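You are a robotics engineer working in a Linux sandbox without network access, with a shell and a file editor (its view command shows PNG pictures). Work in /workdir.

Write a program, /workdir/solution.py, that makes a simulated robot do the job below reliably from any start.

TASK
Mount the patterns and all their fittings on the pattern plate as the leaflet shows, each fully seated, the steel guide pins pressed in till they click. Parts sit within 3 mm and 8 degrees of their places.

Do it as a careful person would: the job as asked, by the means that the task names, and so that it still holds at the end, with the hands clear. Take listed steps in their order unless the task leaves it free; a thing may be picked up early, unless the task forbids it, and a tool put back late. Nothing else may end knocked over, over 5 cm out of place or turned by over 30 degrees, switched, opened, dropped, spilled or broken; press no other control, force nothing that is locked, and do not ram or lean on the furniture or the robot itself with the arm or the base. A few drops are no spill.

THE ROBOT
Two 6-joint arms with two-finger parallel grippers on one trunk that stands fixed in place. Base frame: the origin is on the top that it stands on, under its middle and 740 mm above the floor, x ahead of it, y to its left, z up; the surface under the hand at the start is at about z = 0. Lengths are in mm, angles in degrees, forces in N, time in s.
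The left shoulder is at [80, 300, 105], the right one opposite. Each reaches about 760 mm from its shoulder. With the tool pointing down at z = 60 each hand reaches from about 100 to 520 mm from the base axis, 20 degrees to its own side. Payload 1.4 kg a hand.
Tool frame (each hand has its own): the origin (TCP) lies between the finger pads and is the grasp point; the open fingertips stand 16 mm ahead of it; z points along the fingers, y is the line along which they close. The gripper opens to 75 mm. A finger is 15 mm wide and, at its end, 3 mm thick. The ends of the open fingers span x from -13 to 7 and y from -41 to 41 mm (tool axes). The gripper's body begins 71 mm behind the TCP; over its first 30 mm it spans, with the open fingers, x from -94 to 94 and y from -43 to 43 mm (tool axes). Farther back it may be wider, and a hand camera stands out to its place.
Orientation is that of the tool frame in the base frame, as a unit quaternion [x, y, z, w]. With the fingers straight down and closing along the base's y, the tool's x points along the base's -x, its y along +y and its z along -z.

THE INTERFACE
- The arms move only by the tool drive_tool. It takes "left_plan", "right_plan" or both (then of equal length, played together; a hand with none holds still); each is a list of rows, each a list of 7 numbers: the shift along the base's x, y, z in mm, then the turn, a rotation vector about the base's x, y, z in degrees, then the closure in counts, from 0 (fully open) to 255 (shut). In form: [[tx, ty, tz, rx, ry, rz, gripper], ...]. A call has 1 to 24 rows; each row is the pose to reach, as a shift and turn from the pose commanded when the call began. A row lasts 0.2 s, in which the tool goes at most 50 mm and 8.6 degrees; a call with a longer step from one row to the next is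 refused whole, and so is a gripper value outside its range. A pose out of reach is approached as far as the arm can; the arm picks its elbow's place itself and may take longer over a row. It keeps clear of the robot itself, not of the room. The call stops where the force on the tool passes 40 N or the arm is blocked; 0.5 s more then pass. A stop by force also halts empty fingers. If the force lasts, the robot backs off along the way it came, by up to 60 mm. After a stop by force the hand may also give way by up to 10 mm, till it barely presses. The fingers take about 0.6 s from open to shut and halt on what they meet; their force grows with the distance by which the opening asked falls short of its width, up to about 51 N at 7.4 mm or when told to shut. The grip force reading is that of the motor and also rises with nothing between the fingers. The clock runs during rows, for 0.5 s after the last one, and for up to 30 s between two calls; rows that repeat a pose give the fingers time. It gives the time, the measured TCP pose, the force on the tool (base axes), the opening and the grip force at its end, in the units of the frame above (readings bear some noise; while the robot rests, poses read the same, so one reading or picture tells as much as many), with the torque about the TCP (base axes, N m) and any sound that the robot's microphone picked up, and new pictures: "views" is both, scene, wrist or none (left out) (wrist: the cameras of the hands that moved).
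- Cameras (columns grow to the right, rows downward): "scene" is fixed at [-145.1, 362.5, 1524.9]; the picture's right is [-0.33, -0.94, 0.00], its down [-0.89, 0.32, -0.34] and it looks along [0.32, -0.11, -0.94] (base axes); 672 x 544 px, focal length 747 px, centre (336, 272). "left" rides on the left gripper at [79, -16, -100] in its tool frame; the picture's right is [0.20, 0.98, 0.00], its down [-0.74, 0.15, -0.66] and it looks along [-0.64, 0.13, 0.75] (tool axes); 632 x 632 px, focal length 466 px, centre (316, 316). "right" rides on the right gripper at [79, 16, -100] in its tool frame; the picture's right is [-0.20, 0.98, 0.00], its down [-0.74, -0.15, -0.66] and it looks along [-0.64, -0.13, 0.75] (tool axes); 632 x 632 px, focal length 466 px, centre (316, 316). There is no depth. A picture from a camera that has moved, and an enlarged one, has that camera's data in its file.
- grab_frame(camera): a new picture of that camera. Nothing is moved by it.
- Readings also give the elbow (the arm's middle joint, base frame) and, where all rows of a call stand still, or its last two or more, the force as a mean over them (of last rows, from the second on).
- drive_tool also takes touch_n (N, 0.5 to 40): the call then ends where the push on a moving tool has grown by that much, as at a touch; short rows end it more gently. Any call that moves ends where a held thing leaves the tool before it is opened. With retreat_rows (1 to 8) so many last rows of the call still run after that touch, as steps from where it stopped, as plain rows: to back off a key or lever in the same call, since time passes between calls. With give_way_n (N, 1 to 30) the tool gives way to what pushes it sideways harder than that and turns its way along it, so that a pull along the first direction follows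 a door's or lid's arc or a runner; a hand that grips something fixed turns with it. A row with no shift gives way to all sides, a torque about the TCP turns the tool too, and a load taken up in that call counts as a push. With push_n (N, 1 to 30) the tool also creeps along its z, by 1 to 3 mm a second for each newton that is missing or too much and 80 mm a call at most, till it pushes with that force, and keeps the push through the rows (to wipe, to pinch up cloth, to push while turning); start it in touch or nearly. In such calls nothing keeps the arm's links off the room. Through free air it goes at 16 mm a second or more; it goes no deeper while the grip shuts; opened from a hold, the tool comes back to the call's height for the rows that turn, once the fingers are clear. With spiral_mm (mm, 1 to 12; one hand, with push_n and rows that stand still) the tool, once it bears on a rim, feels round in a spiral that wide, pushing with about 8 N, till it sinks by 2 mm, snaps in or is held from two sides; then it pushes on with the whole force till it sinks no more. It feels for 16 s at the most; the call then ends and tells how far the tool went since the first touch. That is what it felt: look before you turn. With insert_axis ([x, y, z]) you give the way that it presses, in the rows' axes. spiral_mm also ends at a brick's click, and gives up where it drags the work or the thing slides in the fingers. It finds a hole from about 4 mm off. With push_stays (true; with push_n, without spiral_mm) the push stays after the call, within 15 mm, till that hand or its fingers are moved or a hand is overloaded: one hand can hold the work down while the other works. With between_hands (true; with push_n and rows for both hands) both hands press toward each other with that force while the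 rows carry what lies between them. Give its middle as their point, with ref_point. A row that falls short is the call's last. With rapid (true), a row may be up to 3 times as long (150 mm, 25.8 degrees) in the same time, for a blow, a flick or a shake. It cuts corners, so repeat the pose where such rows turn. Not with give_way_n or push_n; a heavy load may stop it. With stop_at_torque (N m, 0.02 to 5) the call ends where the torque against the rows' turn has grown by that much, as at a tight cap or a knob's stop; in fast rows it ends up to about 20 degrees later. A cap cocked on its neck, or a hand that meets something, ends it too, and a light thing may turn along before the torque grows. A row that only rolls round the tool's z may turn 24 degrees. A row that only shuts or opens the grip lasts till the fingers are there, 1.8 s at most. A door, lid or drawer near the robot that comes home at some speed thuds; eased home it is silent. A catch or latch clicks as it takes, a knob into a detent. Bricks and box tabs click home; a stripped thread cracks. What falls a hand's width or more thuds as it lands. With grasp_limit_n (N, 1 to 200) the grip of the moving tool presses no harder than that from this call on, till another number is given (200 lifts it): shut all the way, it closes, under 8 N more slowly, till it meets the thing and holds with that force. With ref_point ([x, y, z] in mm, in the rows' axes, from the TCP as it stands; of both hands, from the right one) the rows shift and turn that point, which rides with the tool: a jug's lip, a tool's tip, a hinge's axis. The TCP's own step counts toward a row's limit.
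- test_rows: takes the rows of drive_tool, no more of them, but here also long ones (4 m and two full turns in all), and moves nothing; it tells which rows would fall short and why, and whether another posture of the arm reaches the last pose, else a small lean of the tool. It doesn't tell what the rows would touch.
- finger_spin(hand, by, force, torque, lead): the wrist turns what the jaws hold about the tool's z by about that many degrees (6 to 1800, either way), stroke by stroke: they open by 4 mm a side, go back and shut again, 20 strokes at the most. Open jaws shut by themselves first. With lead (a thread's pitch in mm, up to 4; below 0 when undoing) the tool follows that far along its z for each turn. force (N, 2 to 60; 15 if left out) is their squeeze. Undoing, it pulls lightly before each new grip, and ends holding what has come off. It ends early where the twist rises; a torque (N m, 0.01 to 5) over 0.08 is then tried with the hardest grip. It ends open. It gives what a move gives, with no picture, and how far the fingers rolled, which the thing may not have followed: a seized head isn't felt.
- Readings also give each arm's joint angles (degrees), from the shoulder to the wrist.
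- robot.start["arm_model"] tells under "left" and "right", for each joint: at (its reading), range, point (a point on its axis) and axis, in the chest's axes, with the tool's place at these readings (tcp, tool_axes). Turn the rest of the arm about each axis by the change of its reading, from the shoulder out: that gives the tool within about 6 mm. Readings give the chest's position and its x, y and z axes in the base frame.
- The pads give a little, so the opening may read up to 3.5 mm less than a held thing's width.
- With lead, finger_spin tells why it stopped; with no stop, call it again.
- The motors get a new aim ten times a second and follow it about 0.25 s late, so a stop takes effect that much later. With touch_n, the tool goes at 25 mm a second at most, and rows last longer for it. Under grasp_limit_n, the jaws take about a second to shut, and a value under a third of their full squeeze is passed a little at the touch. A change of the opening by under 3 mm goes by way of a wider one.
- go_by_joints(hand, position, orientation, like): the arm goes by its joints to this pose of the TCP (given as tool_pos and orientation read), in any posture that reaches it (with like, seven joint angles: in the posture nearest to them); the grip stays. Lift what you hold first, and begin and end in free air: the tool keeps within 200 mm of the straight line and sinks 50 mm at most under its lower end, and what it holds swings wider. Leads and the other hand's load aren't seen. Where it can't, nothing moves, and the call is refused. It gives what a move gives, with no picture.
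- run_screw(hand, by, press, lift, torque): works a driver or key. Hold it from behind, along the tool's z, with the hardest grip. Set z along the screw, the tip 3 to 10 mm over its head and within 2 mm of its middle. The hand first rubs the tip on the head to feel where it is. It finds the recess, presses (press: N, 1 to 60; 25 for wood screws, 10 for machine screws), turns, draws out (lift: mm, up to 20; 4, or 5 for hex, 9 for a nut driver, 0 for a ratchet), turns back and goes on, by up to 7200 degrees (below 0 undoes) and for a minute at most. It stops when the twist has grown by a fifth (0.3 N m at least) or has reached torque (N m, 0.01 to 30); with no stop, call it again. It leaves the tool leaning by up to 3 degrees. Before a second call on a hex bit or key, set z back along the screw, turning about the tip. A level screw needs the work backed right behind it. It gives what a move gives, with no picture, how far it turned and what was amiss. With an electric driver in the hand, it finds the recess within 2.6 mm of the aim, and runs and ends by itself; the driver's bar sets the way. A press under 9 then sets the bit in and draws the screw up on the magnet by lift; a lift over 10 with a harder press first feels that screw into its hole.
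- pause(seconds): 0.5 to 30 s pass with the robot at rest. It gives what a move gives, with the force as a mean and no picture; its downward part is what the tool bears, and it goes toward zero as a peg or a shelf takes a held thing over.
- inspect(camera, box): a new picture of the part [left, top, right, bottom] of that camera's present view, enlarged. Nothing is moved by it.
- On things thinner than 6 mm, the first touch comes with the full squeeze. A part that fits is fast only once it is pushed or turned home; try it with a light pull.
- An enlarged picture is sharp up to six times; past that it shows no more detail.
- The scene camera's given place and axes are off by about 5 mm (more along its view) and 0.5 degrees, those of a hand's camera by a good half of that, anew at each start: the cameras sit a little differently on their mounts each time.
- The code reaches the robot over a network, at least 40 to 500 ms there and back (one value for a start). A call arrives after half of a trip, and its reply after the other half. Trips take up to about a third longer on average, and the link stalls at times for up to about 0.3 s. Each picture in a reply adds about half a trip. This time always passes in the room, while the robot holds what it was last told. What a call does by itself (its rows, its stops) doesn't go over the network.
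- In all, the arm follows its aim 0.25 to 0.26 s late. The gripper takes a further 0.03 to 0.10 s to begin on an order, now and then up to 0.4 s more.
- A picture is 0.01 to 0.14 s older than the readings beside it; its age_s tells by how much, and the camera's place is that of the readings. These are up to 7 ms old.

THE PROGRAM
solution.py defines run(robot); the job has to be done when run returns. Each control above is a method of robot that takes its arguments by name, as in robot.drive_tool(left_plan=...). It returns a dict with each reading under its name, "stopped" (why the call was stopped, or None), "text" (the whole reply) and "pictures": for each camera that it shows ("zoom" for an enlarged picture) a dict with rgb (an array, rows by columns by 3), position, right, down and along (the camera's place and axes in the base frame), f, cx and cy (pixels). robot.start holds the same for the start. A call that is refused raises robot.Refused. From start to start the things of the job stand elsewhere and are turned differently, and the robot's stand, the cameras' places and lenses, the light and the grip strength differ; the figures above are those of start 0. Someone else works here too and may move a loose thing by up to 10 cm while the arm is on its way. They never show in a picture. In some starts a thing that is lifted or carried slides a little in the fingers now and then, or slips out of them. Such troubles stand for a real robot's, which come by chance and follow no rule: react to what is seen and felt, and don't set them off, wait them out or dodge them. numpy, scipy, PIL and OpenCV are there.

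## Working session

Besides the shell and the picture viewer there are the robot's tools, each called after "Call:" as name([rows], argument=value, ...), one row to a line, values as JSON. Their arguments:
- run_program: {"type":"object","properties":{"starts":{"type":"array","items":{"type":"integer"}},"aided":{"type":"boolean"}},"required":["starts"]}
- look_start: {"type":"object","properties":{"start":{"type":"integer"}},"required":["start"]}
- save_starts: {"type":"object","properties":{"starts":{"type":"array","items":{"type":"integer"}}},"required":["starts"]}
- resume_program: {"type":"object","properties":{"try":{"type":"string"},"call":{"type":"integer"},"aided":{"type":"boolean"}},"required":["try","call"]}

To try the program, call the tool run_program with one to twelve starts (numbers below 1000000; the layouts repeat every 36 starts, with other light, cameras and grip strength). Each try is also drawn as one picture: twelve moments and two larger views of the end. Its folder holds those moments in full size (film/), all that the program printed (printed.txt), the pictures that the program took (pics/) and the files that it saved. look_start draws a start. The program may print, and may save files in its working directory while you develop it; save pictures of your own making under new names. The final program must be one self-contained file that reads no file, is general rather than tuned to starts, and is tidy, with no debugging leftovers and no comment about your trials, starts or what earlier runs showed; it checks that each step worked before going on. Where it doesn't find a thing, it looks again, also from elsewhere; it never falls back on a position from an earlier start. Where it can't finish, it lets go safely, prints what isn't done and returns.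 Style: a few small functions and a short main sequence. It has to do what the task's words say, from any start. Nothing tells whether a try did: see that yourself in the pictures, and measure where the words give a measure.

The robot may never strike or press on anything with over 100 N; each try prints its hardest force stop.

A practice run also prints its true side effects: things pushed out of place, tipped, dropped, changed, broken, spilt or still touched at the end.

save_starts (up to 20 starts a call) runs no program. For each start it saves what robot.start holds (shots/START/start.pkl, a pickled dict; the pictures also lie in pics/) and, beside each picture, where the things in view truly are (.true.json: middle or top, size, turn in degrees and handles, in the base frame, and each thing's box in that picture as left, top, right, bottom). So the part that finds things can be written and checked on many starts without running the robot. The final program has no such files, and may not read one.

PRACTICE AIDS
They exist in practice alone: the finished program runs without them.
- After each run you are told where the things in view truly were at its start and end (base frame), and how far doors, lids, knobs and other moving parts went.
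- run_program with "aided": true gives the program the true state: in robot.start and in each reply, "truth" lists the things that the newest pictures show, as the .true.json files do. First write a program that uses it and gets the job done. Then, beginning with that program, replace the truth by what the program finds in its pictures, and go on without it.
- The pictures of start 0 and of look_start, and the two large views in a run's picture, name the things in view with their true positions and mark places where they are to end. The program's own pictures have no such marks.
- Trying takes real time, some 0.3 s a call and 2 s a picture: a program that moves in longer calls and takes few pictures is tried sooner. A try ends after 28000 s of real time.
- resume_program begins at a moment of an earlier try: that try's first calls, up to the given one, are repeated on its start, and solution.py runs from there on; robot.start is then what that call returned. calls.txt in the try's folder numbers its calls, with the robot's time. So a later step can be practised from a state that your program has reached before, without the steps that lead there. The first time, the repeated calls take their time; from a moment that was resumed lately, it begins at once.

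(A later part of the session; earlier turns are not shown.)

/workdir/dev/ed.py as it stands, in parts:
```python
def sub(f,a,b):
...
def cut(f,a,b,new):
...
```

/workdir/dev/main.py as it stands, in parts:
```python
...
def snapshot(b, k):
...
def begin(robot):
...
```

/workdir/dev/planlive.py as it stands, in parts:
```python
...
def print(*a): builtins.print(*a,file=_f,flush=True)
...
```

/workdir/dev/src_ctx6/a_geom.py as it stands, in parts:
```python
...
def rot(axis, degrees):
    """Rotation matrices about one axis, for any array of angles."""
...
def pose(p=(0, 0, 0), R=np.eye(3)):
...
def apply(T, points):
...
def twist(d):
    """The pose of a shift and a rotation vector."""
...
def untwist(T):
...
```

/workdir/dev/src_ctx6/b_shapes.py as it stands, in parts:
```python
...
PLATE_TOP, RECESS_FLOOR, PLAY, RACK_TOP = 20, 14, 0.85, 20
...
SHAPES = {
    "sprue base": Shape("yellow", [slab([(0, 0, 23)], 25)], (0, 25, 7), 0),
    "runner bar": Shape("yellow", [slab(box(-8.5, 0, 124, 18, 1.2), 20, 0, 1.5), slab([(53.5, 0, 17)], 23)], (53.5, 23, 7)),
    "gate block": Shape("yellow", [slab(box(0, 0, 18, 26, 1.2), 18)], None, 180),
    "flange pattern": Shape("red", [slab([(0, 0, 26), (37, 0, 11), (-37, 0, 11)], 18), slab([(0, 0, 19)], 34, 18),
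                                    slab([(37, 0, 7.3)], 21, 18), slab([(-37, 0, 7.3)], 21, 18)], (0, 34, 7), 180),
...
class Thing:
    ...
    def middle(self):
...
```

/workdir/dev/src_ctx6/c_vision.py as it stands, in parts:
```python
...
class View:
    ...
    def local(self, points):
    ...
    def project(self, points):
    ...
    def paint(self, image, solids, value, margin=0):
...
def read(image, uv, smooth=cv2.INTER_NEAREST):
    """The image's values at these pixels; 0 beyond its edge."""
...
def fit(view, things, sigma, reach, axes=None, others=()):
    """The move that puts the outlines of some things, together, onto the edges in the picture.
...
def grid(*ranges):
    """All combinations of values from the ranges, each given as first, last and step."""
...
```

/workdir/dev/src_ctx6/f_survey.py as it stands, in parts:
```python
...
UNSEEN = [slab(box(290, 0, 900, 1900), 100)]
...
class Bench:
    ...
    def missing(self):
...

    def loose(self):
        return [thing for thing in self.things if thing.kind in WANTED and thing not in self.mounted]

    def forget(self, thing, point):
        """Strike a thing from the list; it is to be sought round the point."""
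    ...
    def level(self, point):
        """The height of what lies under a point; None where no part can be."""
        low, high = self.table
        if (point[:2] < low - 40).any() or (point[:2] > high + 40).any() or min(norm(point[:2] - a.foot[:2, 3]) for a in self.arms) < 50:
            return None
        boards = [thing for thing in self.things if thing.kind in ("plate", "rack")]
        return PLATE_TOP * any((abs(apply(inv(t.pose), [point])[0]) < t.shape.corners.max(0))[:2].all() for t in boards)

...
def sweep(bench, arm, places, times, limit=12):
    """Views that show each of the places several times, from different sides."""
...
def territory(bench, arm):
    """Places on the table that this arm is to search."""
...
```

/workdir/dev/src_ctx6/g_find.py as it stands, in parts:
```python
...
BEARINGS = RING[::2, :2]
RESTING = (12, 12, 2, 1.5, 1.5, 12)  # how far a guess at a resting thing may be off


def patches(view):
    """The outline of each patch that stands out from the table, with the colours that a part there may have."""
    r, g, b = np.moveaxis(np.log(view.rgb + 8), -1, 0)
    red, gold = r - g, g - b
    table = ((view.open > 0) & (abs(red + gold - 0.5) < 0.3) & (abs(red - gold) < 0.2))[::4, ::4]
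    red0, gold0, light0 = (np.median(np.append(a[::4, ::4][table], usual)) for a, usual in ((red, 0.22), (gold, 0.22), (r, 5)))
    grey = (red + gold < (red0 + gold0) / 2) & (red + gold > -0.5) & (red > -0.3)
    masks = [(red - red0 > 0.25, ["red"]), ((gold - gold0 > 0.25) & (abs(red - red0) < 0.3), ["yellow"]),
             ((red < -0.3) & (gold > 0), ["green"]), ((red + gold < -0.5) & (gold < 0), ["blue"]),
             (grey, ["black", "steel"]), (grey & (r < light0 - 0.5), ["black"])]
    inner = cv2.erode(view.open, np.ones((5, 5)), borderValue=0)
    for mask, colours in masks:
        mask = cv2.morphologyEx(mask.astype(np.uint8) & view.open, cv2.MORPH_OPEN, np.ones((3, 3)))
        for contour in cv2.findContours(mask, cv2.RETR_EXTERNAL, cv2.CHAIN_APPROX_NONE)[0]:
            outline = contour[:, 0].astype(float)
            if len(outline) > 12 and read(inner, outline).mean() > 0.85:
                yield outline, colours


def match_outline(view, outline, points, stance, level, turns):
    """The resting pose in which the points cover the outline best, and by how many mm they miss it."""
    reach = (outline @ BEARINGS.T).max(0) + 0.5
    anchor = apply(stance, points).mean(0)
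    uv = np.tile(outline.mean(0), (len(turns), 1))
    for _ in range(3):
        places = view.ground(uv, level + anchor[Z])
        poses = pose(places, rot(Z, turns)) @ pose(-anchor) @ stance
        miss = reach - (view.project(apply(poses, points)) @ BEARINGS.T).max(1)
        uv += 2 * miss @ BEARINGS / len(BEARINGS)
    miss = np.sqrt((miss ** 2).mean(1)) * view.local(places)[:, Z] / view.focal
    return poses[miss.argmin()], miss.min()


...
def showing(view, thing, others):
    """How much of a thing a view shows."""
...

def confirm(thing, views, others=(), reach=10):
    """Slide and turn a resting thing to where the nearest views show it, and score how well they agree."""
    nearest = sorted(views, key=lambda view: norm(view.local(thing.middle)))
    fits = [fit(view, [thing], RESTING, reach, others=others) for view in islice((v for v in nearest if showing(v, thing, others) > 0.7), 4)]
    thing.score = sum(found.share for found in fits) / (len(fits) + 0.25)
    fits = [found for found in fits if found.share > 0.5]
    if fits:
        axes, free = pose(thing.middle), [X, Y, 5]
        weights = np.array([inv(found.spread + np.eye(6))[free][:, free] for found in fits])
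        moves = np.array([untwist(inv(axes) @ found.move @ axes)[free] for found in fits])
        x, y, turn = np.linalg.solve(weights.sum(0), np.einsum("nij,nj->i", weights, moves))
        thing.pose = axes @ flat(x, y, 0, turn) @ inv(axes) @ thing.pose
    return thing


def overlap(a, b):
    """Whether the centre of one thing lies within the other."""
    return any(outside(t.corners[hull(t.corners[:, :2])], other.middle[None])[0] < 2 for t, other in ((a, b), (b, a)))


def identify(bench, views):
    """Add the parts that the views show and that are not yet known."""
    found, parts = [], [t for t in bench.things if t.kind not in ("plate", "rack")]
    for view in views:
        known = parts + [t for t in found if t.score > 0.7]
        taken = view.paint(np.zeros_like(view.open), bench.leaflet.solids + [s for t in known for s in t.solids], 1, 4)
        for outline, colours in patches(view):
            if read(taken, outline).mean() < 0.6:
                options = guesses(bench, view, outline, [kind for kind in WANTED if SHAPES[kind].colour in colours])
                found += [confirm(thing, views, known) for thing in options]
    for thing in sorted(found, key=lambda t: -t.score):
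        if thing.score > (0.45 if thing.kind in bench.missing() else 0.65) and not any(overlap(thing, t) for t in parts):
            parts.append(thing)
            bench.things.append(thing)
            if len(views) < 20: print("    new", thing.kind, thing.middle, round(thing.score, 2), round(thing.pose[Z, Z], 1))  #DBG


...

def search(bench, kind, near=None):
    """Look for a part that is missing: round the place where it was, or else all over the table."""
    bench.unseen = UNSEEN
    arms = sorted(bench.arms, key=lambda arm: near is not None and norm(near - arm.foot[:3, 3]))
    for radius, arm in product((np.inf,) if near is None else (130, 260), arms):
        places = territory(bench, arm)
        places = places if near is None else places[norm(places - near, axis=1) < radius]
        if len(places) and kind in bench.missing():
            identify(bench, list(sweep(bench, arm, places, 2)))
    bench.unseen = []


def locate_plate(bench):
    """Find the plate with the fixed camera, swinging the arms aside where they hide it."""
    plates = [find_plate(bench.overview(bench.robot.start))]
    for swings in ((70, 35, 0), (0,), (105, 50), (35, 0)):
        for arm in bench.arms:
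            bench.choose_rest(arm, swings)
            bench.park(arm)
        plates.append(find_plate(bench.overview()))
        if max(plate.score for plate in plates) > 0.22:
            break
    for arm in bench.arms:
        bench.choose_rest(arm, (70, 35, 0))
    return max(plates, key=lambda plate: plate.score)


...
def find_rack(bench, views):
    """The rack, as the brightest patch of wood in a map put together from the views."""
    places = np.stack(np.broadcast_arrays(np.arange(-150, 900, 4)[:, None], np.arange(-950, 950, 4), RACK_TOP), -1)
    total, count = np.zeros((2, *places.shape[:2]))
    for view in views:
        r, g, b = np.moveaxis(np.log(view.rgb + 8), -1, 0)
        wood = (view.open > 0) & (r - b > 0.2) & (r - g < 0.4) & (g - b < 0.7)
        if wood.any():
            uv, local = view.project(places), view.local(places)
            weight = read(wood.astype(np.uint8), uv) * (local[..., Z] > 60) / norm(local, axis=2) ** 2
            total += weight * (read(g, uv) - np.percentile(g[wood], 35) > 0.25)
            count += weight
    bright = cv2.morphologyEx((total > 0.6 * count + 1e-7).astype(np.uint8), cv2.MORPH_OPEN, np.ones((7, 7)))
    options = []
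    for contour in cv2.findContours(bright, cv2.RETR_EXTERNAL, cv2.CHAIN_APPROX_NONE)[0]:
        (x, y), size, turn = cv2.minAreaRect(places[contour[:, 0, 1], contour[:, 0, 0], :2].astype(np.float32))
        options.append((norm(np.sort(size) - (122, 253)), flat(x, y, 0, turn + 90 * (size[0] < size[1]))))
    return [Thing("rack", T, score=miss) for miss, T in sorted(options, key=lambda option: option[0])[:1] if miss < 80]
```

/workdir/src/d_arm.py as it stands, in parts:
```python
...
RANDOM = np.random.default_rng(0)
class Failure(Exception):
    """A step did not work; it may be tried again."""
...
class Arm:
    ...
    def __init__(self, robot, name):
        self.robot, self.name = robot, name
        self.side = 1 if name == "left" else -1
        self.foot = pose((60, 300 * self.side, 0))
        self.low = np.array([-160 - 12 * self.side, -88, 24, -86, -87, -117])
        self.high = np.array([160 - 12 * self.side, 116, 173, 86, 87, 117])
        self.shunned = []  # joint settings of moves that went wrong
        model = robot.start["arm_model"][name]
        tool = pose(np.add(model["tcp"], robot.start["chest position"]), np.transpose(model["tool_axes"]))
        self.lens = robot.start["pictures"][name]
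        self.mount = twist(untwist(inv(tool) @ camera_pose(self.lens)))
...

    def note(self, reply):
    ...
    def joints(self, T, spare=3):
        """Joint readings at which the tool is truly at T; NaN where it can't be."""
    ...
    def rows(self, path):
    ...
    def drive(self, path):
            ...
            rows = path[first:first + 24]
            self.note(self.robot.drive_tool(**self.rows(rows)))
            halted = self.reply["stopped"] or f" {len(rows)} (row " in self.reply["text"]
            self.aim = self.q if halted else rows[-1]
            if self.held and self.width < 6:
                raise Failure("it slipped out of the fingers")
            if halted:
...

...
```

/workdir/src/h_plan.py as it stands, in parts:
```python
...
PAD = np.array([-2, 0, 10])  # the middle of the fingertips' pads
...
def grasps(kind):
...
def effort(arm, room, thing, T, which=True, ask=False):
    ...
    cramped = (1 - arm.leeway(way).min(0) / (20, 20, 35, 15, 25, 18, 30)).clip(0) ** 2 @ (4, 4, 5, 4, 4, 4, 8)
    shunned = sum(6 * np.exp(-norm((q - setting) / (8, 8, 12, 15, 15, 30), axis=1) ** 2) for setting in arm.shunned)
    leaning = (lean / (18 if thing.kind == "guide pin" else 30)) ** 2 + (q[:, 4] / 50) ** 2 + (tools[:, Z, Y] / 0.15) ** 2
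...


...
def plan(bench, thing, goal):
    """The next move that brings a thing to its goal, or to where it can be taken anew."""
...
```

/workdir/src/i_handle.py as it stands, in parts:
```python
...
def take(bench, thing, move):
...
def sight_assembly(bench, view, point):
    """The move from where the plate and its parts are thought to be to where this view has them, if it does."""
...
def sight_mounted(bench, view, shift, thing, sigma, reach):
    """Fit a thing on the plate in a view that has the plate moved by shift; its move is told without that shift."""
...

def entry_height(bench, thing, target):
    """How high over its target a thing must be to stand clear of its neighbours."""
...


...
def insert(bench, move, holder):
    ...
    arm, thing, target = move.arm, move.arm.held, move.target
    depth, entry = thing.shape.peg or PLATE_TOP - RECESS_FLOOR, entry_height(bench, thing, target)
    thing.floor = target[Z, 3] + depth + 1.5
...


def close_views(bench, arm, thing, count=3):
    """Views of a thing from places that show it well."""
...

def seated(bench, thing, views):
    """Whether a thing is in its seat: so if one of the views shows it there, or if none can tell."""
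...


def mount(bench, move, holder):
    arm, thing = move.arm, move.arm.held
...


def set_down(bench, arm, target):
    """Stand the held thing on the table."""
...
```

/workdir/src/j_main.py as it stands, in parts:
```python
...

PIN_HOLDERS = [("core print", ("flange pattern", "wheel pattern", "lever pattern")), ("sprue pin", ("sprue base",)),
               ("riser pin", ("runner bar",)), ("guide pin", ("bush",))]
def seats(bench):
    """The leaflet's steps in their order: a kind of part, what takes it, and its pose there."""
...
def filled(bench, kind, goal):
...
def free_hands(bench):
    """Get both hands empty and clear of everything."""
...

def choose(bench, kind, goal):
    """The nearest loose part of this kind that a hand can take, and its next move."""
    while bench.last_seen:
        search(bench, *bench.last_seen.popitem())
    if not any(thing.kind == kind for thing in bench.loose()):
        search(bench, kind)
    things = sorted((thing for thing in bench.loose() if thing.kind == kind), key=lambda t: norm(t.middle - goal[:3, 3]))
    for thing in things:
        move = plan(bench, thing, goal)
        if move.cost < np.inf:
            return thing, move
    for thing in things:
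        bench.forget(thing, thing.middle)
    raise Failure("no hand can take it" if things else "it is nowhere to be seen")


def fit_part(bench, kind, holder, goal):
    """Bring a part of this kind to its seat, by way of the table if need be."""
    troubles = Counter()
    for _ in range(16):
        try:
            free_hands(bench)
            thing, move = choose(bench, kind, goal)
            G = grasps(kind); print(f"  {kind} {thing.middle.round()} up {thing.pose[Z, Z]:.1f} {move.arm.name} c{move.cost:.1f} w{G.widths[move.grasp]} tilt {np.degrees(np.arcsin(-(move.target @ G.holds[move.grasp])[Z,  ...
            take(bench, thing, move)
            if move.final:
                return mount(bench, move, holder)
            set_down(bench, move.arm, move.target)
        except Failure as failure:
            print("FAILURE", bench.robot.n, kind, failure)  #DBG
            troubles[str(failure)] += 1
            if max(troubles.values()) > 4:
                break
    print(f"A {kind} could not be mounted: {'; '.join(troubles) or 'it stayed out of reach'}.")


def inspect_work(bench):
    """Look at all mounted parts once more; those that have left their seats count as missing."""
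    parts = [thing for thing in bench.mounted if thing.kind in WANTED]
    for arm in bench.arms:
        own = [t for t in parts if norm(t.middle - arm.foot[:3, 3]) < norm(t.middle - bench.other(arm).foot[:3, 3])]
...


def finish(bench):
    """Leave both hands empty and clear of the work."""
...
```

View /workdir/v/a.png

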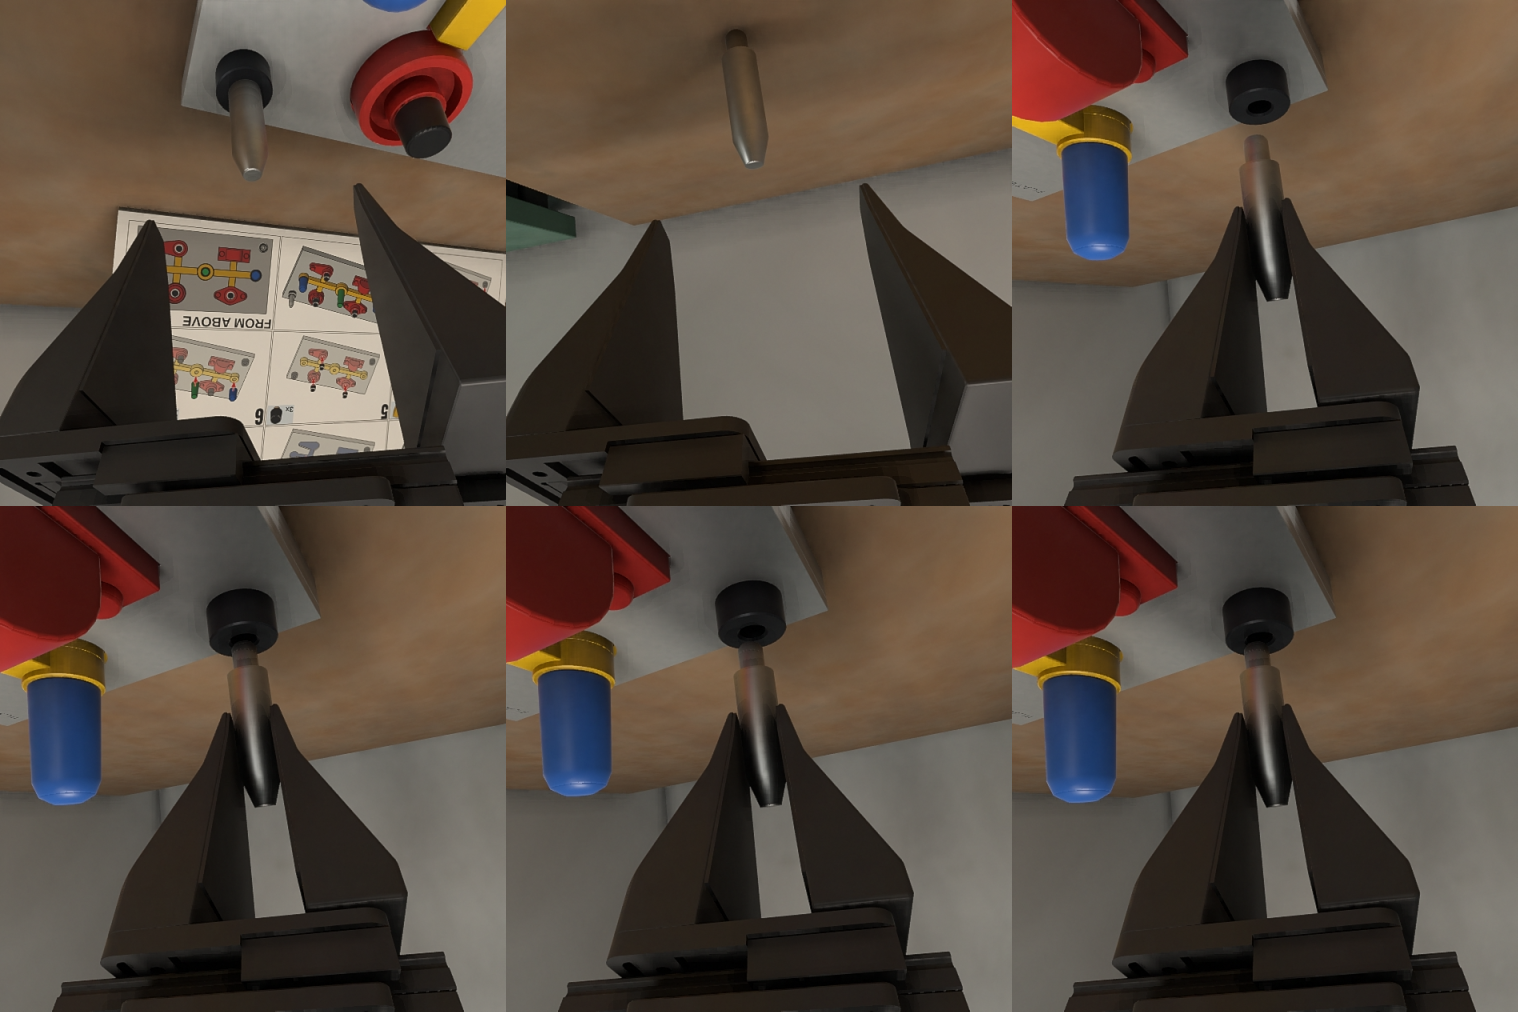

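```bash
cd /workdir; cat > /tmp/e.py <<'EOF'
exec(open('/workdir/dev/ed.py').read())
cut('g_find.py','def patches','def match_outline','''def cleaned(mask, size):
    return cv2.morphologyEx(mask.astype(np.uint8), cv2.MORPH_OPEN, np.ones((size, size)))


def colour_masks(view):
    """Masks of what stands out from the table, each with the colours that a part there may have."""
    r, g, b = np.moveaxis(np.log(view.rgb + 8), -1, 0)
    red, gold = r - g, g - b
    table = ((view.open > 0) & (abs(red + gold - 0.5) < 0.3) & (abs(red - gold) < 0.2))[::4, ::4]
    red0, gold0, light0 = (np.median(np.append(a[::4, ::4][table], usual)) for a, usual in ((red, 0.22), (gold, 0.22), (r, 5)))
    grey = (red + gold < (red0 + gold0) / 2) & (red + gold > -0.5) & (red > -0.3)
    masks = [(red - red0 > 0.25, ["red"]), ((gold - gold0 > 0.25) & (abs(red - red0) < 0.3), ["yellow"]),
             ((red < -0.3) & (gold > 0), ["green"]), ((red + gold < -0.5) & (gold < 0), ["blue"]),
             (grey, ["black", "steel"]), (grey & (r < light0 - 0.5), ["black"])]
    return [(cleaned(mask & view.open, 3), colours) for mask, colours in masks]


def patches(view):
    """The outline of each patch that the view shows whole, with the colours that a part there may have."""
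    inner = cv2.erode(view.open, np.ones((5, 5)), borderValue=0)
    for mask, colours in colour_masks(view):
        for contour in cv2.findContours(mask, cv2.RETR_EXTERNAL, cv2.CHAIN_APPROX_NONE)[0]:
            outline = contour[:, 0].astype(float)
            if len(outline) > 12 and read(inner, outline).mean() > 0.85:
                yield outline, colours


def covered(view, things):
    return view.paint(np.zeros_like(view.open), [solid for thing in things for solid in thing.solids], 1, 4)


''')
cut('g_find.py','def confirm','def overlap','''def confirm(thing, views, others=(), reach=10, sigma=RESTING):
    """Move a thing, in the ways it may be far off, to where the nearest views show it, and score how well they agree."""
    nearest = sorted(views, key=lambda view: norm(view.local(thing.middle)))
    fits = [fit(view, [thing], sigma, reach, others=others) for view in islice((v for v in nearest if showing(v, thing, others) > 0.7), 4)]
    thing.score = sum(found.share for found in fits) / (len(fits) + 0.25)
    fits = [found for found in fits if found.share > 0.5]
    if fits:
        axes, free, step = pose(thing.middle), np.greater(sigma, 3), np.zeros(6)
        weights = np.array([inv(found.spread + np.eye(6))[free][:, free] for found in fits])
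        moves = np.array([untwist(inv(axes) @ found.move @ axes)[free] for found in fits])
        step[free] = np.linalg.solve(weights.sum(0), np.einsum("nij,nj->i", weights, moves))
        thing.pose = axes @ twist(step) @ inv(axes) @ thing.pose
    return thing


''')
sub('g_find.py','''    found, parts = [], [t for t in bench.things if t.kind not in ("plate", "rack")]
''','''    found, parts = [], bench.parts()
''')
sub('g_find.py','''view.paint(np.zeros_like(view.open), bench.leaflet.solids + [s for t in known for s in t.solids], 1, 4)''','covered(view, known + [bench.leaflet])')
sub('g_find.py','''cv2.morphologyEx((total > 0.6 * count + 1e-7).astype(np.uint8), cv2.MORPH_OPEN, np.ones((7, 7)))''','cleaned(total > 0.6 * count + 1e-7, 7)')
sub('f_survey.py','''    def loose(self):''','''    def parts(self):
        return [thing for thing in self.things if thing.kind not in ("plate", "rack")]

    def loose(self):''')
sub('f_survey.py','''        boards = [thing for thing in self.things if thing.kind in ("plate", "rack")]
''','''        boards = [thing for thing in self.things if thing not in self.parts()]
''')
cut('g_find.py','def search','def locate_plate','''def traces(bench, view, colour):
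    """Masks of a view: where it shows a colour that no known thing explains, and where no thing of that colour is."""
    coloured = [mask for mask, colours in colour_masks(view) if colour in colours][-1]
    alike = [thing for thing in bench.parts() if thing.shape.colour == colour]
    return cleaned(coloured > covered(view, alike + [bench.leaflet]), 5), view.open > (coloured | covered(view, bench.parts()))


def stray_spot(bench, views, colour, places):
    """The middle of the space round the places that most views show in an unexplained colour, if there is any."""
    points = places[:, None] + grid((-12, 12, 6), (-12, 12, 6), (-14, 52, 6))
    votes = sum(read(np.subtract(*traces(bench, view, colour), dtype=np.float32), view.project(points))
                * (view.local(points)[..., Z] > 60) for view in views)
    if np.max(votes) < 2:
        return None
    best = points[votes > 0.7 * votes.max()]
    best = best[::1 + len(best) // 1000]
    near = norm(best[:, None] - best, axis=2) < 45
    return best[near[near.sum(1).argmax()]].mean(0)


def tumbled_poses(bench, views, shape, spot):
    """The poses in which a part best fills the unexplained colour round a spot without sticking out of it."""
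    points, clues = shape.corners[::1 + len(shape.corners) // 70] - shape.centre, []
    for view in views:
        (fresh, bare), scale = traces(bench, view, shape.colour), view.local(spot)[Z] / view.focal
        uv = np.argwhere(fresh)[:, ::-1]
        uv = uv[norm(uv - view.project(spot), axis=1) * scale < norm(points, axis=1).max() + 15]
        depth = cv2.distanceTransform(bare.astype(np.uint8), cv2.DIST_L2, 3)
        clues.append((view, scale, (uv @ BEARINGS.T).max(0, initial=-1e4), depth * scale))

    def misfit(poses):
        corners = apply(poses, points)
        total = (-corners[..., Z].min(1)).clip(0)
        for view, scale, reach, depth in clues:
            uv = view.project(corners)
            total += ((reach - (uv @ BEARINGS.T).max(1)) * scale).clip(0, 8).mean(1) + 3 * read(depth, uv).clip(0, 8).mean(1)
        return total

    poses = pose(spot, twist(RANDOM.normal(0, 50, (1500, 6)) * (1, 1, 1, 1, 1, 0))[:, :3, :3] @ rot(Z, RANDOM.uniform(0, 360, 1500)))
    poses = poses[np.argsort(misfit(poses))]
    for count, size in zip(np.geomspace(250, 6, 30).astype(int), np.geomspace(1, 0.08, 30)):
        steps = twist(RANDOM.normal(0, size, (count, 1500 // count, 6)) * (7, 7, 7, 15, 15, 15))
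        steps[:, 0] = np.eye(4)
        tries = poses[:count, None] @ steps
        costs = misfit(tries.reshape(-1, 4, 4)).reshape(count, -1)
        poses = tries[np.arange(count), costs.argmin(1)][np.argsort(costs.min(1))]
    return poses @ pose(-shape.centre)


def find_fallen(bench, arm, kind, views, places):
    """Find a part that may lie anyhow, on the table or on the work."""
    shape = SHAPES[kind]
    spot = stray_spot(bench, views, shape.colour, places)
    if spot is None:
        return
    views = list(sweep(bench, arm, spot[None], 6, 6))
    for view in views:
        shift = sight_assembly(bench, view, spot)
        view.camera = view.camera if shift is None else inv(shift) @ view.camera
    spot = stray_spot(bench, views, shape.colour, spot * (1, 1, 0) + grid((-30, 30, 30), (-30, 30, 30), (20, 20, 1)))
    if spot is None:
        return
    found = [Thing(kind, T) for T in tumbled_poses(bench, views, shape, spot)]
    for thing, reach in product(found, (10, 6)):
        confirm(thing, views, bench.things, reach, TUMBLED)
    best = max(found, key=lambda thing: thing.score)
    print("FALLEN", bench.robot.n, kind, spot, best.middle, best.pose[:3, Z].round(2).tolist(), [round(float(t.score), 2) for t in found])  #DBG
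    if best.score > 0.4:
        bench.things.append(best)


def search(bench, kind, near=None):
    """Look for a part that is missing: round the place where it was, or else all over the table."""
    bench.unseen = UNSEEN
    arms = sorted(bench.arms, key=lambda arm: near is not None and norm(near - arm.foot[:3, 3]))
    for radius, arm in product((np.inf,) if near is None else (130, 260), arms):
        places = territory(bench, arm)
        places = places if near is None else places[norm(places - near, axis=1) < radius]
        if len(places) and kind in bench.missing():
            views = list(sweep(bench, arm, places, 2))
            identify(bench, views)
            if kind in bench.missing():
                find_fallen(bench, arm, kind, views, places)
    bench.unseen = []


''')
sub('g_find.py','''RESTING = (12, 12, 2, 1.5, 1.5, 12)  # how far a guess at a resting thing may be off
''','''RESTING = (12, 12, 2, 1.5, 1.5, 12)  # how far a guess at a resting thing may be off
TUMBLED = (5, 5, 5, 8, 8, 8)  # and one at a thing that may lie anyhow
''')
sub('h_plan.py','sum(6 * np.exp','sum(4 * np.exp')
cut('j_main.py','def choose','def inspect_work','''def choose(bench, kind, goal):
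    """The nearest loose part of this kind that a hand can take, and its next move."""
    things = sorted((thing for thing in bench.loose() if thing.kind == kind), key=lambda t: norm(t.middle - goal[:3, 3]))
    for thing in things:
        move = plan(bench, thing, goal)
        if move.cost < np.inf:
            return thing, move
    for thing in things:
        bench.forget(thing, thing.middle)
    raise Failure("no hand can take it" if things else "it is nowhere to be seen")


def catch_up(bench, kind, goal):
    """Look for the parts that have strayed; one of this kind that proves to be in its seat stays there."""
    while bench.last_seen:
        search(bench, *bench.last_seen.popitem())
    if not any(thing.kind == kind for thing in bench.loose()):
        search(bench, kind)
    for thing in bench.loose():
        places = apply(goal, thing.shape.corners)
        if thing.kind == kind and norm(thing.corners[:, None] - places, axis=2).min(1).max() < 7:
            found, thing.pose, thing.floor = thing.pose, goal, goal[Z, 3] + seat_depth(thing) + 1.5
            arm = min(bench.arms, key=lambda arm: abs(norm(thing.middle - arm.foot[:3, 3]) - 300))
            if seated(bench, thing, close_views(bench, arm, thing), 2):
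                bench.mounted.append(thing)
            else:
                thing.pose = found


def advance(bench, kind, holder, goal):
    """Make one move with a part of this kind: into its seat, or to where it can be taken anew."""
    thing, move = choose(bench, kind, goal)
    G = grasps(kind); print(f"  {kind} {thing.middle.round()} up {thing.pose[Z, Z]:.1f} {move.arm.name} c{move.cost:.1f} w{G.widths[move.grasp]} tilt {np.degrees(np.arcsin(-(move.target @ G.holds[move.grasp])[Z, X])):.0f} pad {apply(G.holds[move.grasp], [PAD])[0].round()} final {move.final} {move.target[:2, 3].round()} call {bench.robot.n} q {move.arm.joints(thing.pose @ G.tools[move.grasp], -90).round()}")  #DBG
    arm, grasp = move.arm, grasps(kind).tools[move.grasp]
    arm.shunned.append(arm.joints(thing.pose @ grasp, -90))
    take(bench, thing, move)
    arm.shunned[-1] = arm.joints(move.target @ grasp, -90)
    if move.final:
        mount(bench, move, holder)
    else:
        set_down(bench, arm, move.target)
    arm.shunned.pop()


def fit_part(bench, kind, holder, goal):
    """Bring a part of this kind to its seat, trying again in other ways when something goes wrong."""
    troubles = Counter()
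    for arm in bench.arms:
        arm.shunned = []
    for _ in range(16):
        try:
            free_hands(bench)
            catch_up(bench, kind, goal)
            if not filled(bench, kind, goal):
                advance(bench, kind, holder, goal)
        except Failure as failure:
            print("FAILURE", bench.robot.n, kind, failure)  #DBG
            troubles[str(failure)] += 1
        if filled(bench, kind, goal):
            return
        if max(troubles.values(), default=0) > PATIENCE:
            break
    print(f"A {kind} could not be mounted: {'; '.join(troubles) or 'it stayed out of reach'}.")


''')
sub('j_main.py','PIN_HOLDERS = [','PATIENCE = 4  # how often the same thing may go wrong with one part\nPIN_HOLDERS = [')
sub('i_handle.py','''    depth, entry = thing.shape.peg or PLATE_TOP - RECESS_FLOOR, entry_height''','''    depth, entry = seat_depth(thing), entry_height''')
sub('i_handle.py','def entry_height','''def seat_depth(thing):
    return thing.shape.peg or PLATE_TOP - RECESS_FLOOR


def entry_height''')
cut('i_handle.py','def seated','def mount','''def seated(bench, thing, views, needed=1):
    """Whether a thing is in its seat: so if enough of the views show it there, or if none speaks against it."""
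    doubts = 0
    for view in views:
        shift = sight_assembly(bench, view, thing.middle)
        if shift is not None:
            found = sight_mounted(bench, view, shift, thing, (3, 3, 3, 2, 2, 2), 16)
            off = apply(found.move, thing.corners) - thing.corners
            print("   check", bench.robot.n, thing.kind, untwist(inv(pose(thing.middle)) @ found.move @ pose(thing.middle)), off[:, Z].max().round(1), found.count, found.misses)  #DBG
            if found.count > 7 and found.share > 0.5 and off[:, Z].max() < 2.5 and norm(off.mean(0)[:2]) < 3.5:
                needed -= 1
            else:
                doubts += found.count + found.misses > 7
            if not needed:
                return True
    return not doubts and needed == 1


''')
sub('d_arm.py','''            self.note(self.robot.drive_tool(**self.rows(rows)))
''','''            try:
                self.note(self.robot.drive_tool(**self.rows(rows)))
            except self.robot.Refused as refusal:
                raise Failure("the robot refused a move") from refusal
''')
sub('d_arm.py','# joint settings of moves that went wrong','# joint settings of moves that have not worked')
EOF
python3 /tmp/e.py; cat > dev/run_near.py <<'EOF'
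def run(robot):
    b, k0 = begin(robot)
    def odd(t):
        r = min(norm(t.middle[:2] - a.foot[:2, 3]) for a in b.arms)
        return r < 135 or t.pose[Z, Z] < 0.5
    special = [t for t in b.loose() if odd(t)]
    print('special', [(t.kind, t.middle.round()) for t in special])
    want = Counter(t.kind for t in special)
    for pin, hs in PIN_HOLDERS:
        for h in (hs * 3)[:want[pin]] if pin != 'guide pin' else (): want[h] = max(want[h], want[pin] if len(hs) == 1 else 1)
    global choose
    plain = choose
    def choose(bench, kind, goal):
        for t in special:
            if t.kind == kind and t in bench.loose():
                move = plan(bench, t, goal)
                if move.cost < np.inf: return t, move
                print('NO PLAN', kind)
        return plain(bench, kind, goal)
    for k, (kind, holder, goal) in enumerate(seats(b)):
        if want[kind] > 0:
            want[kind] -= 1
            if not any(a.held for a in b.arms): snapshot(b, k)
            fit_part(b, kind, holder, goal)
    finish(b)
    print("DONE", [t.kind for t in b.mounted[3:]])
PATIENCE = 1
EOF
./build.sh dev/run_near.py
```

```text
1981 solution.py
```

Call:
run_program(starts=[8,10,13,20,22,6])

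```text
start 8: the program crashed; ended at 322 s after 140 calls; force stops 0; side effects: none; picture: runs/037_start8/film.png
truly, at the start (base frame, mm): flange pattern middle [118.0, 139.0, 17.0], turned 146.0 degrees; wheel pattern middle [266.0, 526.0, 16.0], turned -4.0 degrees; bearing pattern middle [600.0, 302.0, 25.0], turned 103.0 degrees; lever pattern middle [468.0, 301.0, 16.0], turned -17.0 degrees; sprue base middle [543.0, -328.0, 13.0], turned 168.0 degrees; runner bar middle [188.0, 395.0, 12.0], turned 33.0 degrees; runner bar middle [430.0, 496.0, 12.0], turned 165.0 degrees; gate block middle [207.0, -138.0, 9.0], turned 21.0 degrees; gate block middle [440.0, -476.0, 9.0], turned -129.0 degrees; gate block middle [189.0, -399.0, 9.0], turned 149.0 degrees; gate block middle [209.0, -51.0, 9.0], turned -125.0 degrees; core print middle [90.0, -65.0, 16.0], turned 37.0 degrees; core print middle [551.0, -240.0, 16.0], turned -137.0 degrees; core print middle [366.0, -535.0, 16.0], turned -75.0 degrees; riser pin middle [284.0, -275.0, 31.0], turned -174.0 degrees; riser pin middle [141.0, -312.0, 31.0], turned -78.0 degrees
truly, at the end (base frame, mm): flange pattern middle [118.0, 139.0, 17.0], turned 146.0 degrees; wheel pattern middle [266.0, 526.0, 16.0], turned -4.0 degrees; bearing pattern middle [600.0, 302.0, 25.0], turned 103.0 degrees; lever pattern middle [468.0, 301.0, 16.0], turned -17.0 degrees; sprue base middle [543.0, -328.0, 13.0], turned 168.0 degrees; runner bar middle [188.0, 395.0, 12.0], turned 33.0 degrees; runner bar middle [430.0, 496.0, 12.0], turned 165.0 degrees; gate block middle [207.0, -138.0, 9.0], turned 21.0 degrees; gate block middle [440.0, -476.0, 9.0], turned -129.0 degrees; gate block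 middle [189.0, -399.0, 9.0], turned 149.0 degrees; core print middle [90.0, -65.0, 16.0], turned 37.0 degrees; core print middle [551.0, -240.0, 16.0], turned -137.0 degrees; core print middle [366.0, -535.0, 16.0], turned -75.0 degrees; riser pin middle [284.0, -275.0, 31.0], turned -174.0 degrees; riser pin middle [141.0, -312.0, 31.0], turned -78.0 degrees; sprue pin middle [513.0, -142.0, 41.0], turned -116.0 degrees
Traceback (most recent call last):
  File "solution.py", line 1956, in run
    b, k0 = begin(robot)
            ~~~~~^^^^^^^
  File "solution.py", line 1928, in begin
    b = Bench(robot); survey(b); print('survey', robot.n, round(time.process_time()), b.missing(), [(t.kind, round(float(t.score), 2)) for t in b.loose() if t.score < .7])
                      ~~~~~~^^^
  File "solution.py", line 1325, in survey
    search(bench, kind)
    ~~~~~~^^^^^^^^^^^^^
  File "solution.py", line 1289, in search
    find_fallen(bench, arm, kind, views, places)
    ~~~~~~~~~~~^^^^^^^^^^^^^^^^^^^^^^^^^^^^^^^^^
  File "solution.py", line 1269, in find_fallen
    found = [Thing(kind, T) for T in tumbled_poses(bench, views, shape, spot)]
                                     ~~~~~~~~~~~~~^^^^^^^^^^^^^^^^^^^^^^^^^^^
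  File "solution.py", line 1248, in tumbled_poses
    steps = twist(RANDOM.normal(0, size, (count, 1500 // count, 6)) * (7, 7, 7, 15, 15, 15))
  File "solution.py", line 55, in twist
    return pose(d[..., :3], Rotation.from_rotvec(d[..., 3:], degrees=True).as_matrix())
                            ~~~~~~~~~~~~~~~~~~~~^^^^^^^^^^^^^^^^^^^^^^^^^^
  File "scipy/spatial/transform/_rotation.pyx", line 1280, in scipy.spatial.transform._rotation.Rotation.from_rotvec
ValueError: Expected `rot_vec` to have shape (3,) or (N, 3), got (250, 6, 3)

start 10: the program ran to its end; ended at 344 s after 181 calls; force stops 0; side effects: none; picture: runs/037_start10/film.png
truly, at the start (base frame, mm): flange pattern middle [118.0, 521.0, 17.0], turned -44.0 degrees; wheel pattern middle [457.0, 554.0, 16.0], turned 74.0 degrees; bearing pattern middle [403.0, 459.0, 25.0], turned -10.0 degrees; lever pattern middle [572.0, 547.0, 16.0], turned -64.0 degrees; sprue base middle [571.0, -47.0, 13.0], turned -144.0 degrees; runner bar middle [106.0, 625.0, 12.0], turned -2.0 degrees; runner bar middle [603.0, 680.0, 12.0], turned 32.0 degrees; gate block middle [240.0, -25.0, 9.0], turned 53.0 degrees; gate block middle [300.0, -7.0, 9.0], turned -100.0 degrees; gate block middle [197.0, 270.0, 9.0], turned -96.0 degrees; gate block middle [365.0, -69.0, 9.0], turned 169.0 degrees; core print middle [398.0, -291.0, 16.0], turned -173.0 degrees; core print middle [402.0, -197.0, 25.0], turned 21.0 degrees; core print middle [148.0, 264.0, 16.0], turned -148.0 degrees; riser pin middle [338.0, -133.0, 40.0], turned -62.0 degrees; riser pin middle [150.0, -136.0, 31.0], turned -9.0 degrees
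truly, at the end (base frame, mm): flange pattern middle [412.0, 298.0, 31.0], turned 90.0 degrees; wheel pattern middle [457.0, 554.0, 16.0], turned 74.0 degrees; bearing pattern middle [403.0, 459.0, 25.0], turned -10.0 degrees; lever pattern middle [572.0, 547.0, 16.0], turned -64.0 degrees; sprue base middle [571.0, -47.0, 13.0], turned -144.0 degrees; runner bar middle [106.0, 625.0, 12.0], turned -2.0 degrees; runner bar middle [603.0, 680.0, 12.0], turned 32.0 degrees; gate block middle [240.0, -25.0, 9.0], turned 53.0 degrees; gate block middle [300.0, -7.0, 9.0], turned -100.0 degrees; gate block middle [197.0, 270.0, 9.0], turned -96.0 degrees; gate block middle [365.0, -69.0, 9.0], turned 169.0 degrees; core print middle [398.0, -291.0, 16.0], turned -173.0 degrees; core print middle [413.0, 298.0, 53.0], turned 76.0 degrees; riser pin middle [338.0, -133.0, 40.0], turned -62.0 degrees; riser pin middle [150.0, -136.0, 31.0], turned -9.0 degrees; sprue pin middle [599.0, -146.0, 41.0], turned -9.0 degrees
survey 101 20 Counter() [('wheel pattern', 0.59), ('core print', 0.49)]
special [('core print', array([148., 275.,  11.]))]
NO PLAN core print
DONE ['flange pattern', 'core print']

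start 13: the program ran to its end; ended at 302 s after 166 calls; force stops 0; side effects: none; picture: runs/037_start13/film.png
truly, at the start (base frame, mm): flange pattern middle [196.0, 578.0, 17.0], turned 1.0 degrees; wheel pattern middle [292.0, 486.0, 16.0], turned 180.0 degrees; bearing pattern middle [324.0, 629.0, 25.0], turned -52.0 degrees; lever pattern middle [470.0, 498.0, 16.0], turned -106.0 degrees; sprue base middle [584.0, 25.0, 13.0], turned -140.0 degrees; runner bar middle [619.0, 681.0, 12.0], turned -165.0 degrees; runner bar middle [445.0, 675.0, 12.0], turned -84.0 degrees; gate block middle [194.0, 116.0, 9.0], turned -119.0 degrees; gate block middle [214.0, -142.0, 9.0], turned -175.0 degrees; gate block middle [494.0, 106.0, 9.0], turned -133.0 degrees; gate block middle [134.0, -252.0, 9.0], turned 53.0 degrees; core print middle [233.0, -50.0, 16.0], turned 83.0 degrees; core print middle [457.0, -260.0, 16.0], turned -44.0 degrees; core print middle [586.0, -228.0, 16.0], turned 30.0 degrees; riser pin middle [577.0, -99.0, 31.0], turned -141.0 degrees; riser pin middle [408.0, -267.0, 31.0], turned -173.0 degrees
truly, at the end (base frame, mm): wheel pattern middle [292.0, 486.0, 16.0], turned 180.0 degrees; bearing pattern middle [324.0, 629.0, 25.0], turned -52.0 degrees; lever pattern middle [470.0, 498.0, 16.0], turned -106.0 degrees; sprue base middle [584.0, 25.0, 13.0], turned -140.0 degrees; runner bar middle [619.0, 681.0, 12.0], turned -165.0 degrees; runner bar middle [445.0, 675.0, 12.0], turned -84.0 degrees; gate block middle [327.0, 298.0, 23.0], turned -90.0 degrees; gate block middle [214.0, -142.0, 9.0], turned -175.0 degrees; gate block middle [494.0, 106.0, 9.0], turned -133.0 degrees; gate block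 middle [134.0, -252.0, 9.0], turned 53.0 degrees; core print middle [233.0, -50.0, 16.0], turned 83.0 degrees; core print middle [457.0, -260.0, 16.0], turned -44.0 degrees; core print middle [586.0, -228.0, 16.0], turned 30.0 degrees; riser pin middle [577.0, -99.0, 31.0], turned -141.0 degrees; riser pin middle [408.0, -267.0, 31.0], turned -173.0 degrees; sprue pin middle [449.0, -18.0, 41.0], turned 162.0 degrees
survey 99 23 Counter() [('wheel pattern', 0.64)]
special [('gate block', array([ 138., -254.,    9.]))]
NO PLAN gate block
DONE ['gate block']

start 20: the program ran to its end; ended at 478 s after 372 calls; force stops 0; side effects: none; picture: runs/037_start20/film.png
truly, at the start (base frame, mm): flange pattern middle [166.0, 450.0, 17.0], turned -51.0 degrees; wheel pattern middle [438.0, 293.0, 16.0], turned -155.0 degrees; bearing pattern middle [-34.0, 212.0, 25.0], turned 15.0 degrees; lever pattern middle [470.0, 502.0, 16.0], turned 92.0 degrees; sprue base middle [560.0, -136.0, 13.0], turned 1.0 degrees; runner bar middle [29.0, 499.0, 12.0], turned 28.0 degrees; runner bar middle [370.0, 582.0, 12.0], turned -55.0 degrees; gate block middle [445.0, -72.0, 9.0], turned -135.0 degrees; gate block middle [363.0, -437.0, 9.0], turned 50.0 degrees; gate block middle [227.0, -167.0, 9.0], turned -92.0 degrees; core print middle [339.0, -369.0, 16.0], turned 7.0 degrees; core print middle [38.0, 94.0, 16.0], turned -103.0 degrees; core print middle [242.0, -123.0, 16.0], turned 24.0 degrees; riser pin middle [462.0, -13.0, 31.0], turned -143.0 degrees; riser pin middle [-19.0, -259.0, 31.0], turned -153.0 degrees; sprue pin middle [369.0, -153.0, 41.0], turned -94.0 degrees
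truly, at the end (base frame, mm): flange pattern middle [166.0, 450.0, 17.0], turned -51.0 degrees; wheel pattern middle [438.0, 293.0, 16.0], turned -155.0 degrees; bearing pattern middle [-34.0, 212.0, 25.0], turned 15.0 degrees; lever pattern middle [470.0, 502.0, 16.0], turned 92.0 degrees; sprue base middle [560.0, -136.0, 13.0], turned 1.0 degrees; runner bar middle [250.0, 25.0, 26.0], turned -90.0 degrees; runner bar middle [370.0, 582.0, 12.0], turned -55.0 degrees; gate block middle [445.0, -72.0, 9.0], turned -135.0 degrees; gate block middle [363.0, -437.0, 9.0], turned 50.0 degrees; gate block middle [227.0, -167.0, 9.0], turned -92.0 degrees; gate block middle [412.0, 40.0, 9.0], turned 99.0 degrees; core print middle [339.0, -369.0, 16.0], turned 7.0 degrees; core print middle [38.0, 94.0, 16.0], turned -103.0 degrees; riser pin middle [-19.0, -259.0, 31.0], turned -153.0 degrees; sprue pin middle [369.0, -153.0, 41.0], turned -94.0 degrees; guide pin middle [289.0, -422.0, 32.0], turned 30.0 degrees
survey 129 27 Counter() [('guide pin', 0.66), ('wheel pattern', 0.65)]
special [('bearing pattern', array([-30., 212.,  25.])), ('riser pin', array([ -13., -259.,   31.]))]
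FAILURE 202 bearing pattern it is out of reach
NO PLAN bearing pattern
FAILURE 276 bearing pattern no hand can take it
FAILURE 314 bearing pattern it is out of reach
A bearing pattern could not be mounted: it is out of reach; no hand can take it.
NO PLAN riser pin
DONE ['runner bar', 'riser pin']

start 22: the program ran to its end; ended at 218 s after 80 calls; force stops 1, the hardest at 55 N; side effects: none; picture: runs/037_start22/film.png
truly, at the start (base frame, mm): flange pattern middle [157.0, -20.0, 17.0], turned 94.0 degrees; bearing pattern middle [132.0, 132.0, 25.0], turned 19.0 degrees; lever pattern middle [419.0, 95.0, 16.0], turned 68.0 degrees; sprue base middle [676.0, -531.0, 13.0], turned -130.0 degrees; runner bar middle [545.0, 173.0, 12.0], turned 172.0 degrees; runner bar middle [471.0, 327.0, 12.0], turned 10.0 degrees; gate block middle [188.0, -385.0, 9.0], turned -20.0 degrees; gate block middle [229.0, -465.0, 9.0], turned 23.0 degrees; gate block middle [178.0, -547.0, 9.0], turned 25.0 degrees; gate block middle [499.0, -141.0, 9.0], turned -17.0 degrees; core print middle [118.0, -227.0, 16.0], turned -68.0 degrees; core print middle [305.0, -449.0, 16.0], turned 4.0 degrees; core print middle [584.0, -621.0, 16.0], turned 92.0 degrees; riser pin middle [658.0, -395.0, 31.0], turned -15.0 degrees; riser pin middle [237.0, -648.0, 31.0], turned 172.0 degrees; sprue pin middle [451.0, -436.0, 41.0], turned 121.0 degrees
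truly, at the end (base frame, mm): flange pattern middle [157.0, -20.0, 17.0], turned 94.0 degrees; wheel pattern middle [317.0, 192.0, 16.0], turned -93.0 degrees; bearing pattern middle [132.0, 132.0, 25.0], turned 19.0 degrees; lever pattern middle [419.0, 95.0, 16.0], turned 68.0 degrees; sprue base middle [676.0, -531.0, 13.0], turned -130.0 degrees; runner bar middle [545.0, 173.0, 12.0], turned 172.0 degrees; runner bar middle [471.0, 327.0, 12.0], turned 10.0 degrees; gate block middle [188.0, -385.0, 9.0], turned -20.0 degrees; gate block middle [229.0, -465.0, 9.0], turned 23.0 degrees; gate block middle [178.0, -547.0, 9.0], turned 25.0 degrees; gate block middle [499.0, -141.0, 9.0], turned -17.0 degrees; core print middle [118.0, -227.0, 16.0], turned -68.0 degrees; core print middle [305.0, -449.0, 16.0], turned 4.0 degrees; core print middle [584.0, -621.0, 16.0], turned 92.0 degrees; riser pin middle [658.0, -395.0, 31.0], turned -15.0 degrees; riser pin middle [237.0, -648.0, 31.0], turned 172.0 degrees
survey 60 55 Counter({'wheel pattern': 1}) [('riser pin', 0.67), ('guide pin', 0.59), ('core print', 0.5)]
special [('core print', array([ 595., -631.,   11.])), ('guide pin', array([  92., -705.,    8.])), ('core print', array([ 119., -235.,   11.]))]
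FAILURE 62 flange pattern no free way for the arm
FAILURE 64 flange pattern no free way for the arm
A flange pattern could not be mounted: no free way for the arm.
FAILURE 66 wheel pattern it is nowhere to be seen
FAILURE 68 wheel pattern it is nowhere to be seen
A wheel pattern could not be mounted: it is nowhere to be seen.
FAILURE 70 guide pin no free way for the arm
FAILURE 72 guide pin no free way for the arm
A guide pin could not be mounted: no free way for the arm.
The hands are not yet clear: no free way for the arm.
The hands are not yet clear: no free way for the arm.
The hands are not yet clear: no free way for the arm.
The hands are not yet clear: no free way for the arm.
DONE []

start 6: the program ran to its end; ended at 480 s after 190 calls; force stops 0; side effects: none; picture: runs/037_start6/film.png
truly, at the start (base frame, mm): flange pattern middle [168.0, -40.0, 17.0], turned 104.0 degrees; wheel pattern middle [371.0, 162.0, 16.0], turned -19.0 degrees; bearing pattern middle [329.0, 306.0, 25.0], turned 179.0 degrees; lever pattern middle [696.0, 259.0, 16.0], turned -65.0 degrees; sprue base middle [613.0, -355.0, 13.0], turned -138.0 degrees; runner bar middle [211.0, 198.0, 12.0], turned -13.0 degrees; runner bar middle [445.0, 407.0, 12.0], turned -11.0 degrees; gate block middle [353.0, -307.0, 9.0], turned 112.0 degrees; gate block middle [329.0, -363.0, 9.0], turned 78.0 degrees; gate block middle [281.0, -333.0, 9.0], turned -103.0 degrees; core print middle [521.0, -278.0, 16.0], turned -46.0 degrees; core print middle [107.0, -493.0, 16.0], turned 17.0 degrees; core print middle [326.0, -587.0, 16.0], turned 81.0 degrees; riser pin middle [272.0, -606.0, 31.0], turned 144.0 degrees; riser pin middle [599.0, -442.0, 31.0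], turned 42.0 degrees; sprue pin middle [551.0, -509.0, 12.0], turned 92.0 degrees
truly, at the end (base frame, mm): flange pattern middle [168.0, -40.0, 17.0], turned 104.0 degrees; wheel pattern middle [371.0, 162.0, 16.0], turned -19.0 degrees; bearing pattern middle [329.0, 306.0, 25.0], turned 179.0 degrees; lever pattern middle [696.0, 259.0, 16.0], turned -65.0 degrees; sprue base middle [350.0, -80.0, 27.0], turned -99.0 degrees; runner bar middle [445.0, 407.0, 12.0], turned -11.0 degrees; gate block middle [353.0, -307.0, 9.0], turned 112.0 degrees; gate block middle [329.0, -363.0, 9.0], turned 78.0 degrees; gate block middle [518.0, -196.0, 9.0], turned 134.0 degrees; gate block middle [281.0, -333.0, 9.0], turned -103.0 degrees; core print middle [521.0, -278.0, 16.0], turned -46.0 degrees; core print middle [107.0, -493.0, 16.0], turned 17.0 degrees; core print middle [326.0, -587.0, 16.0], turned 81.0 degrees; riser pin middle [272.0, -606.0, 31.0], turned 144.0 degrees; riser pin middle [599.0, -442.0, 31.0], turned 42.0 degrees; sprue pin middle [551.0, -509.0, 12.0], turned 92.0 degrees
survey 100 21 Counter() [('wheel pattern', 0.48)]
special [('sprue pin', array([ 534., -519.,   12.])), ('guide pin', array([ 516., -459.,    8.]))]
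NO PLAN sprue pin
FAILURE 133 sprue pin no hand can take it
FAILURE 140 sprue pin no hand can take it
A sprue pin could not be mounted: no hand can take it.
NO PLAN guide pin
DONE ['sprue base', 'guide pin']
```

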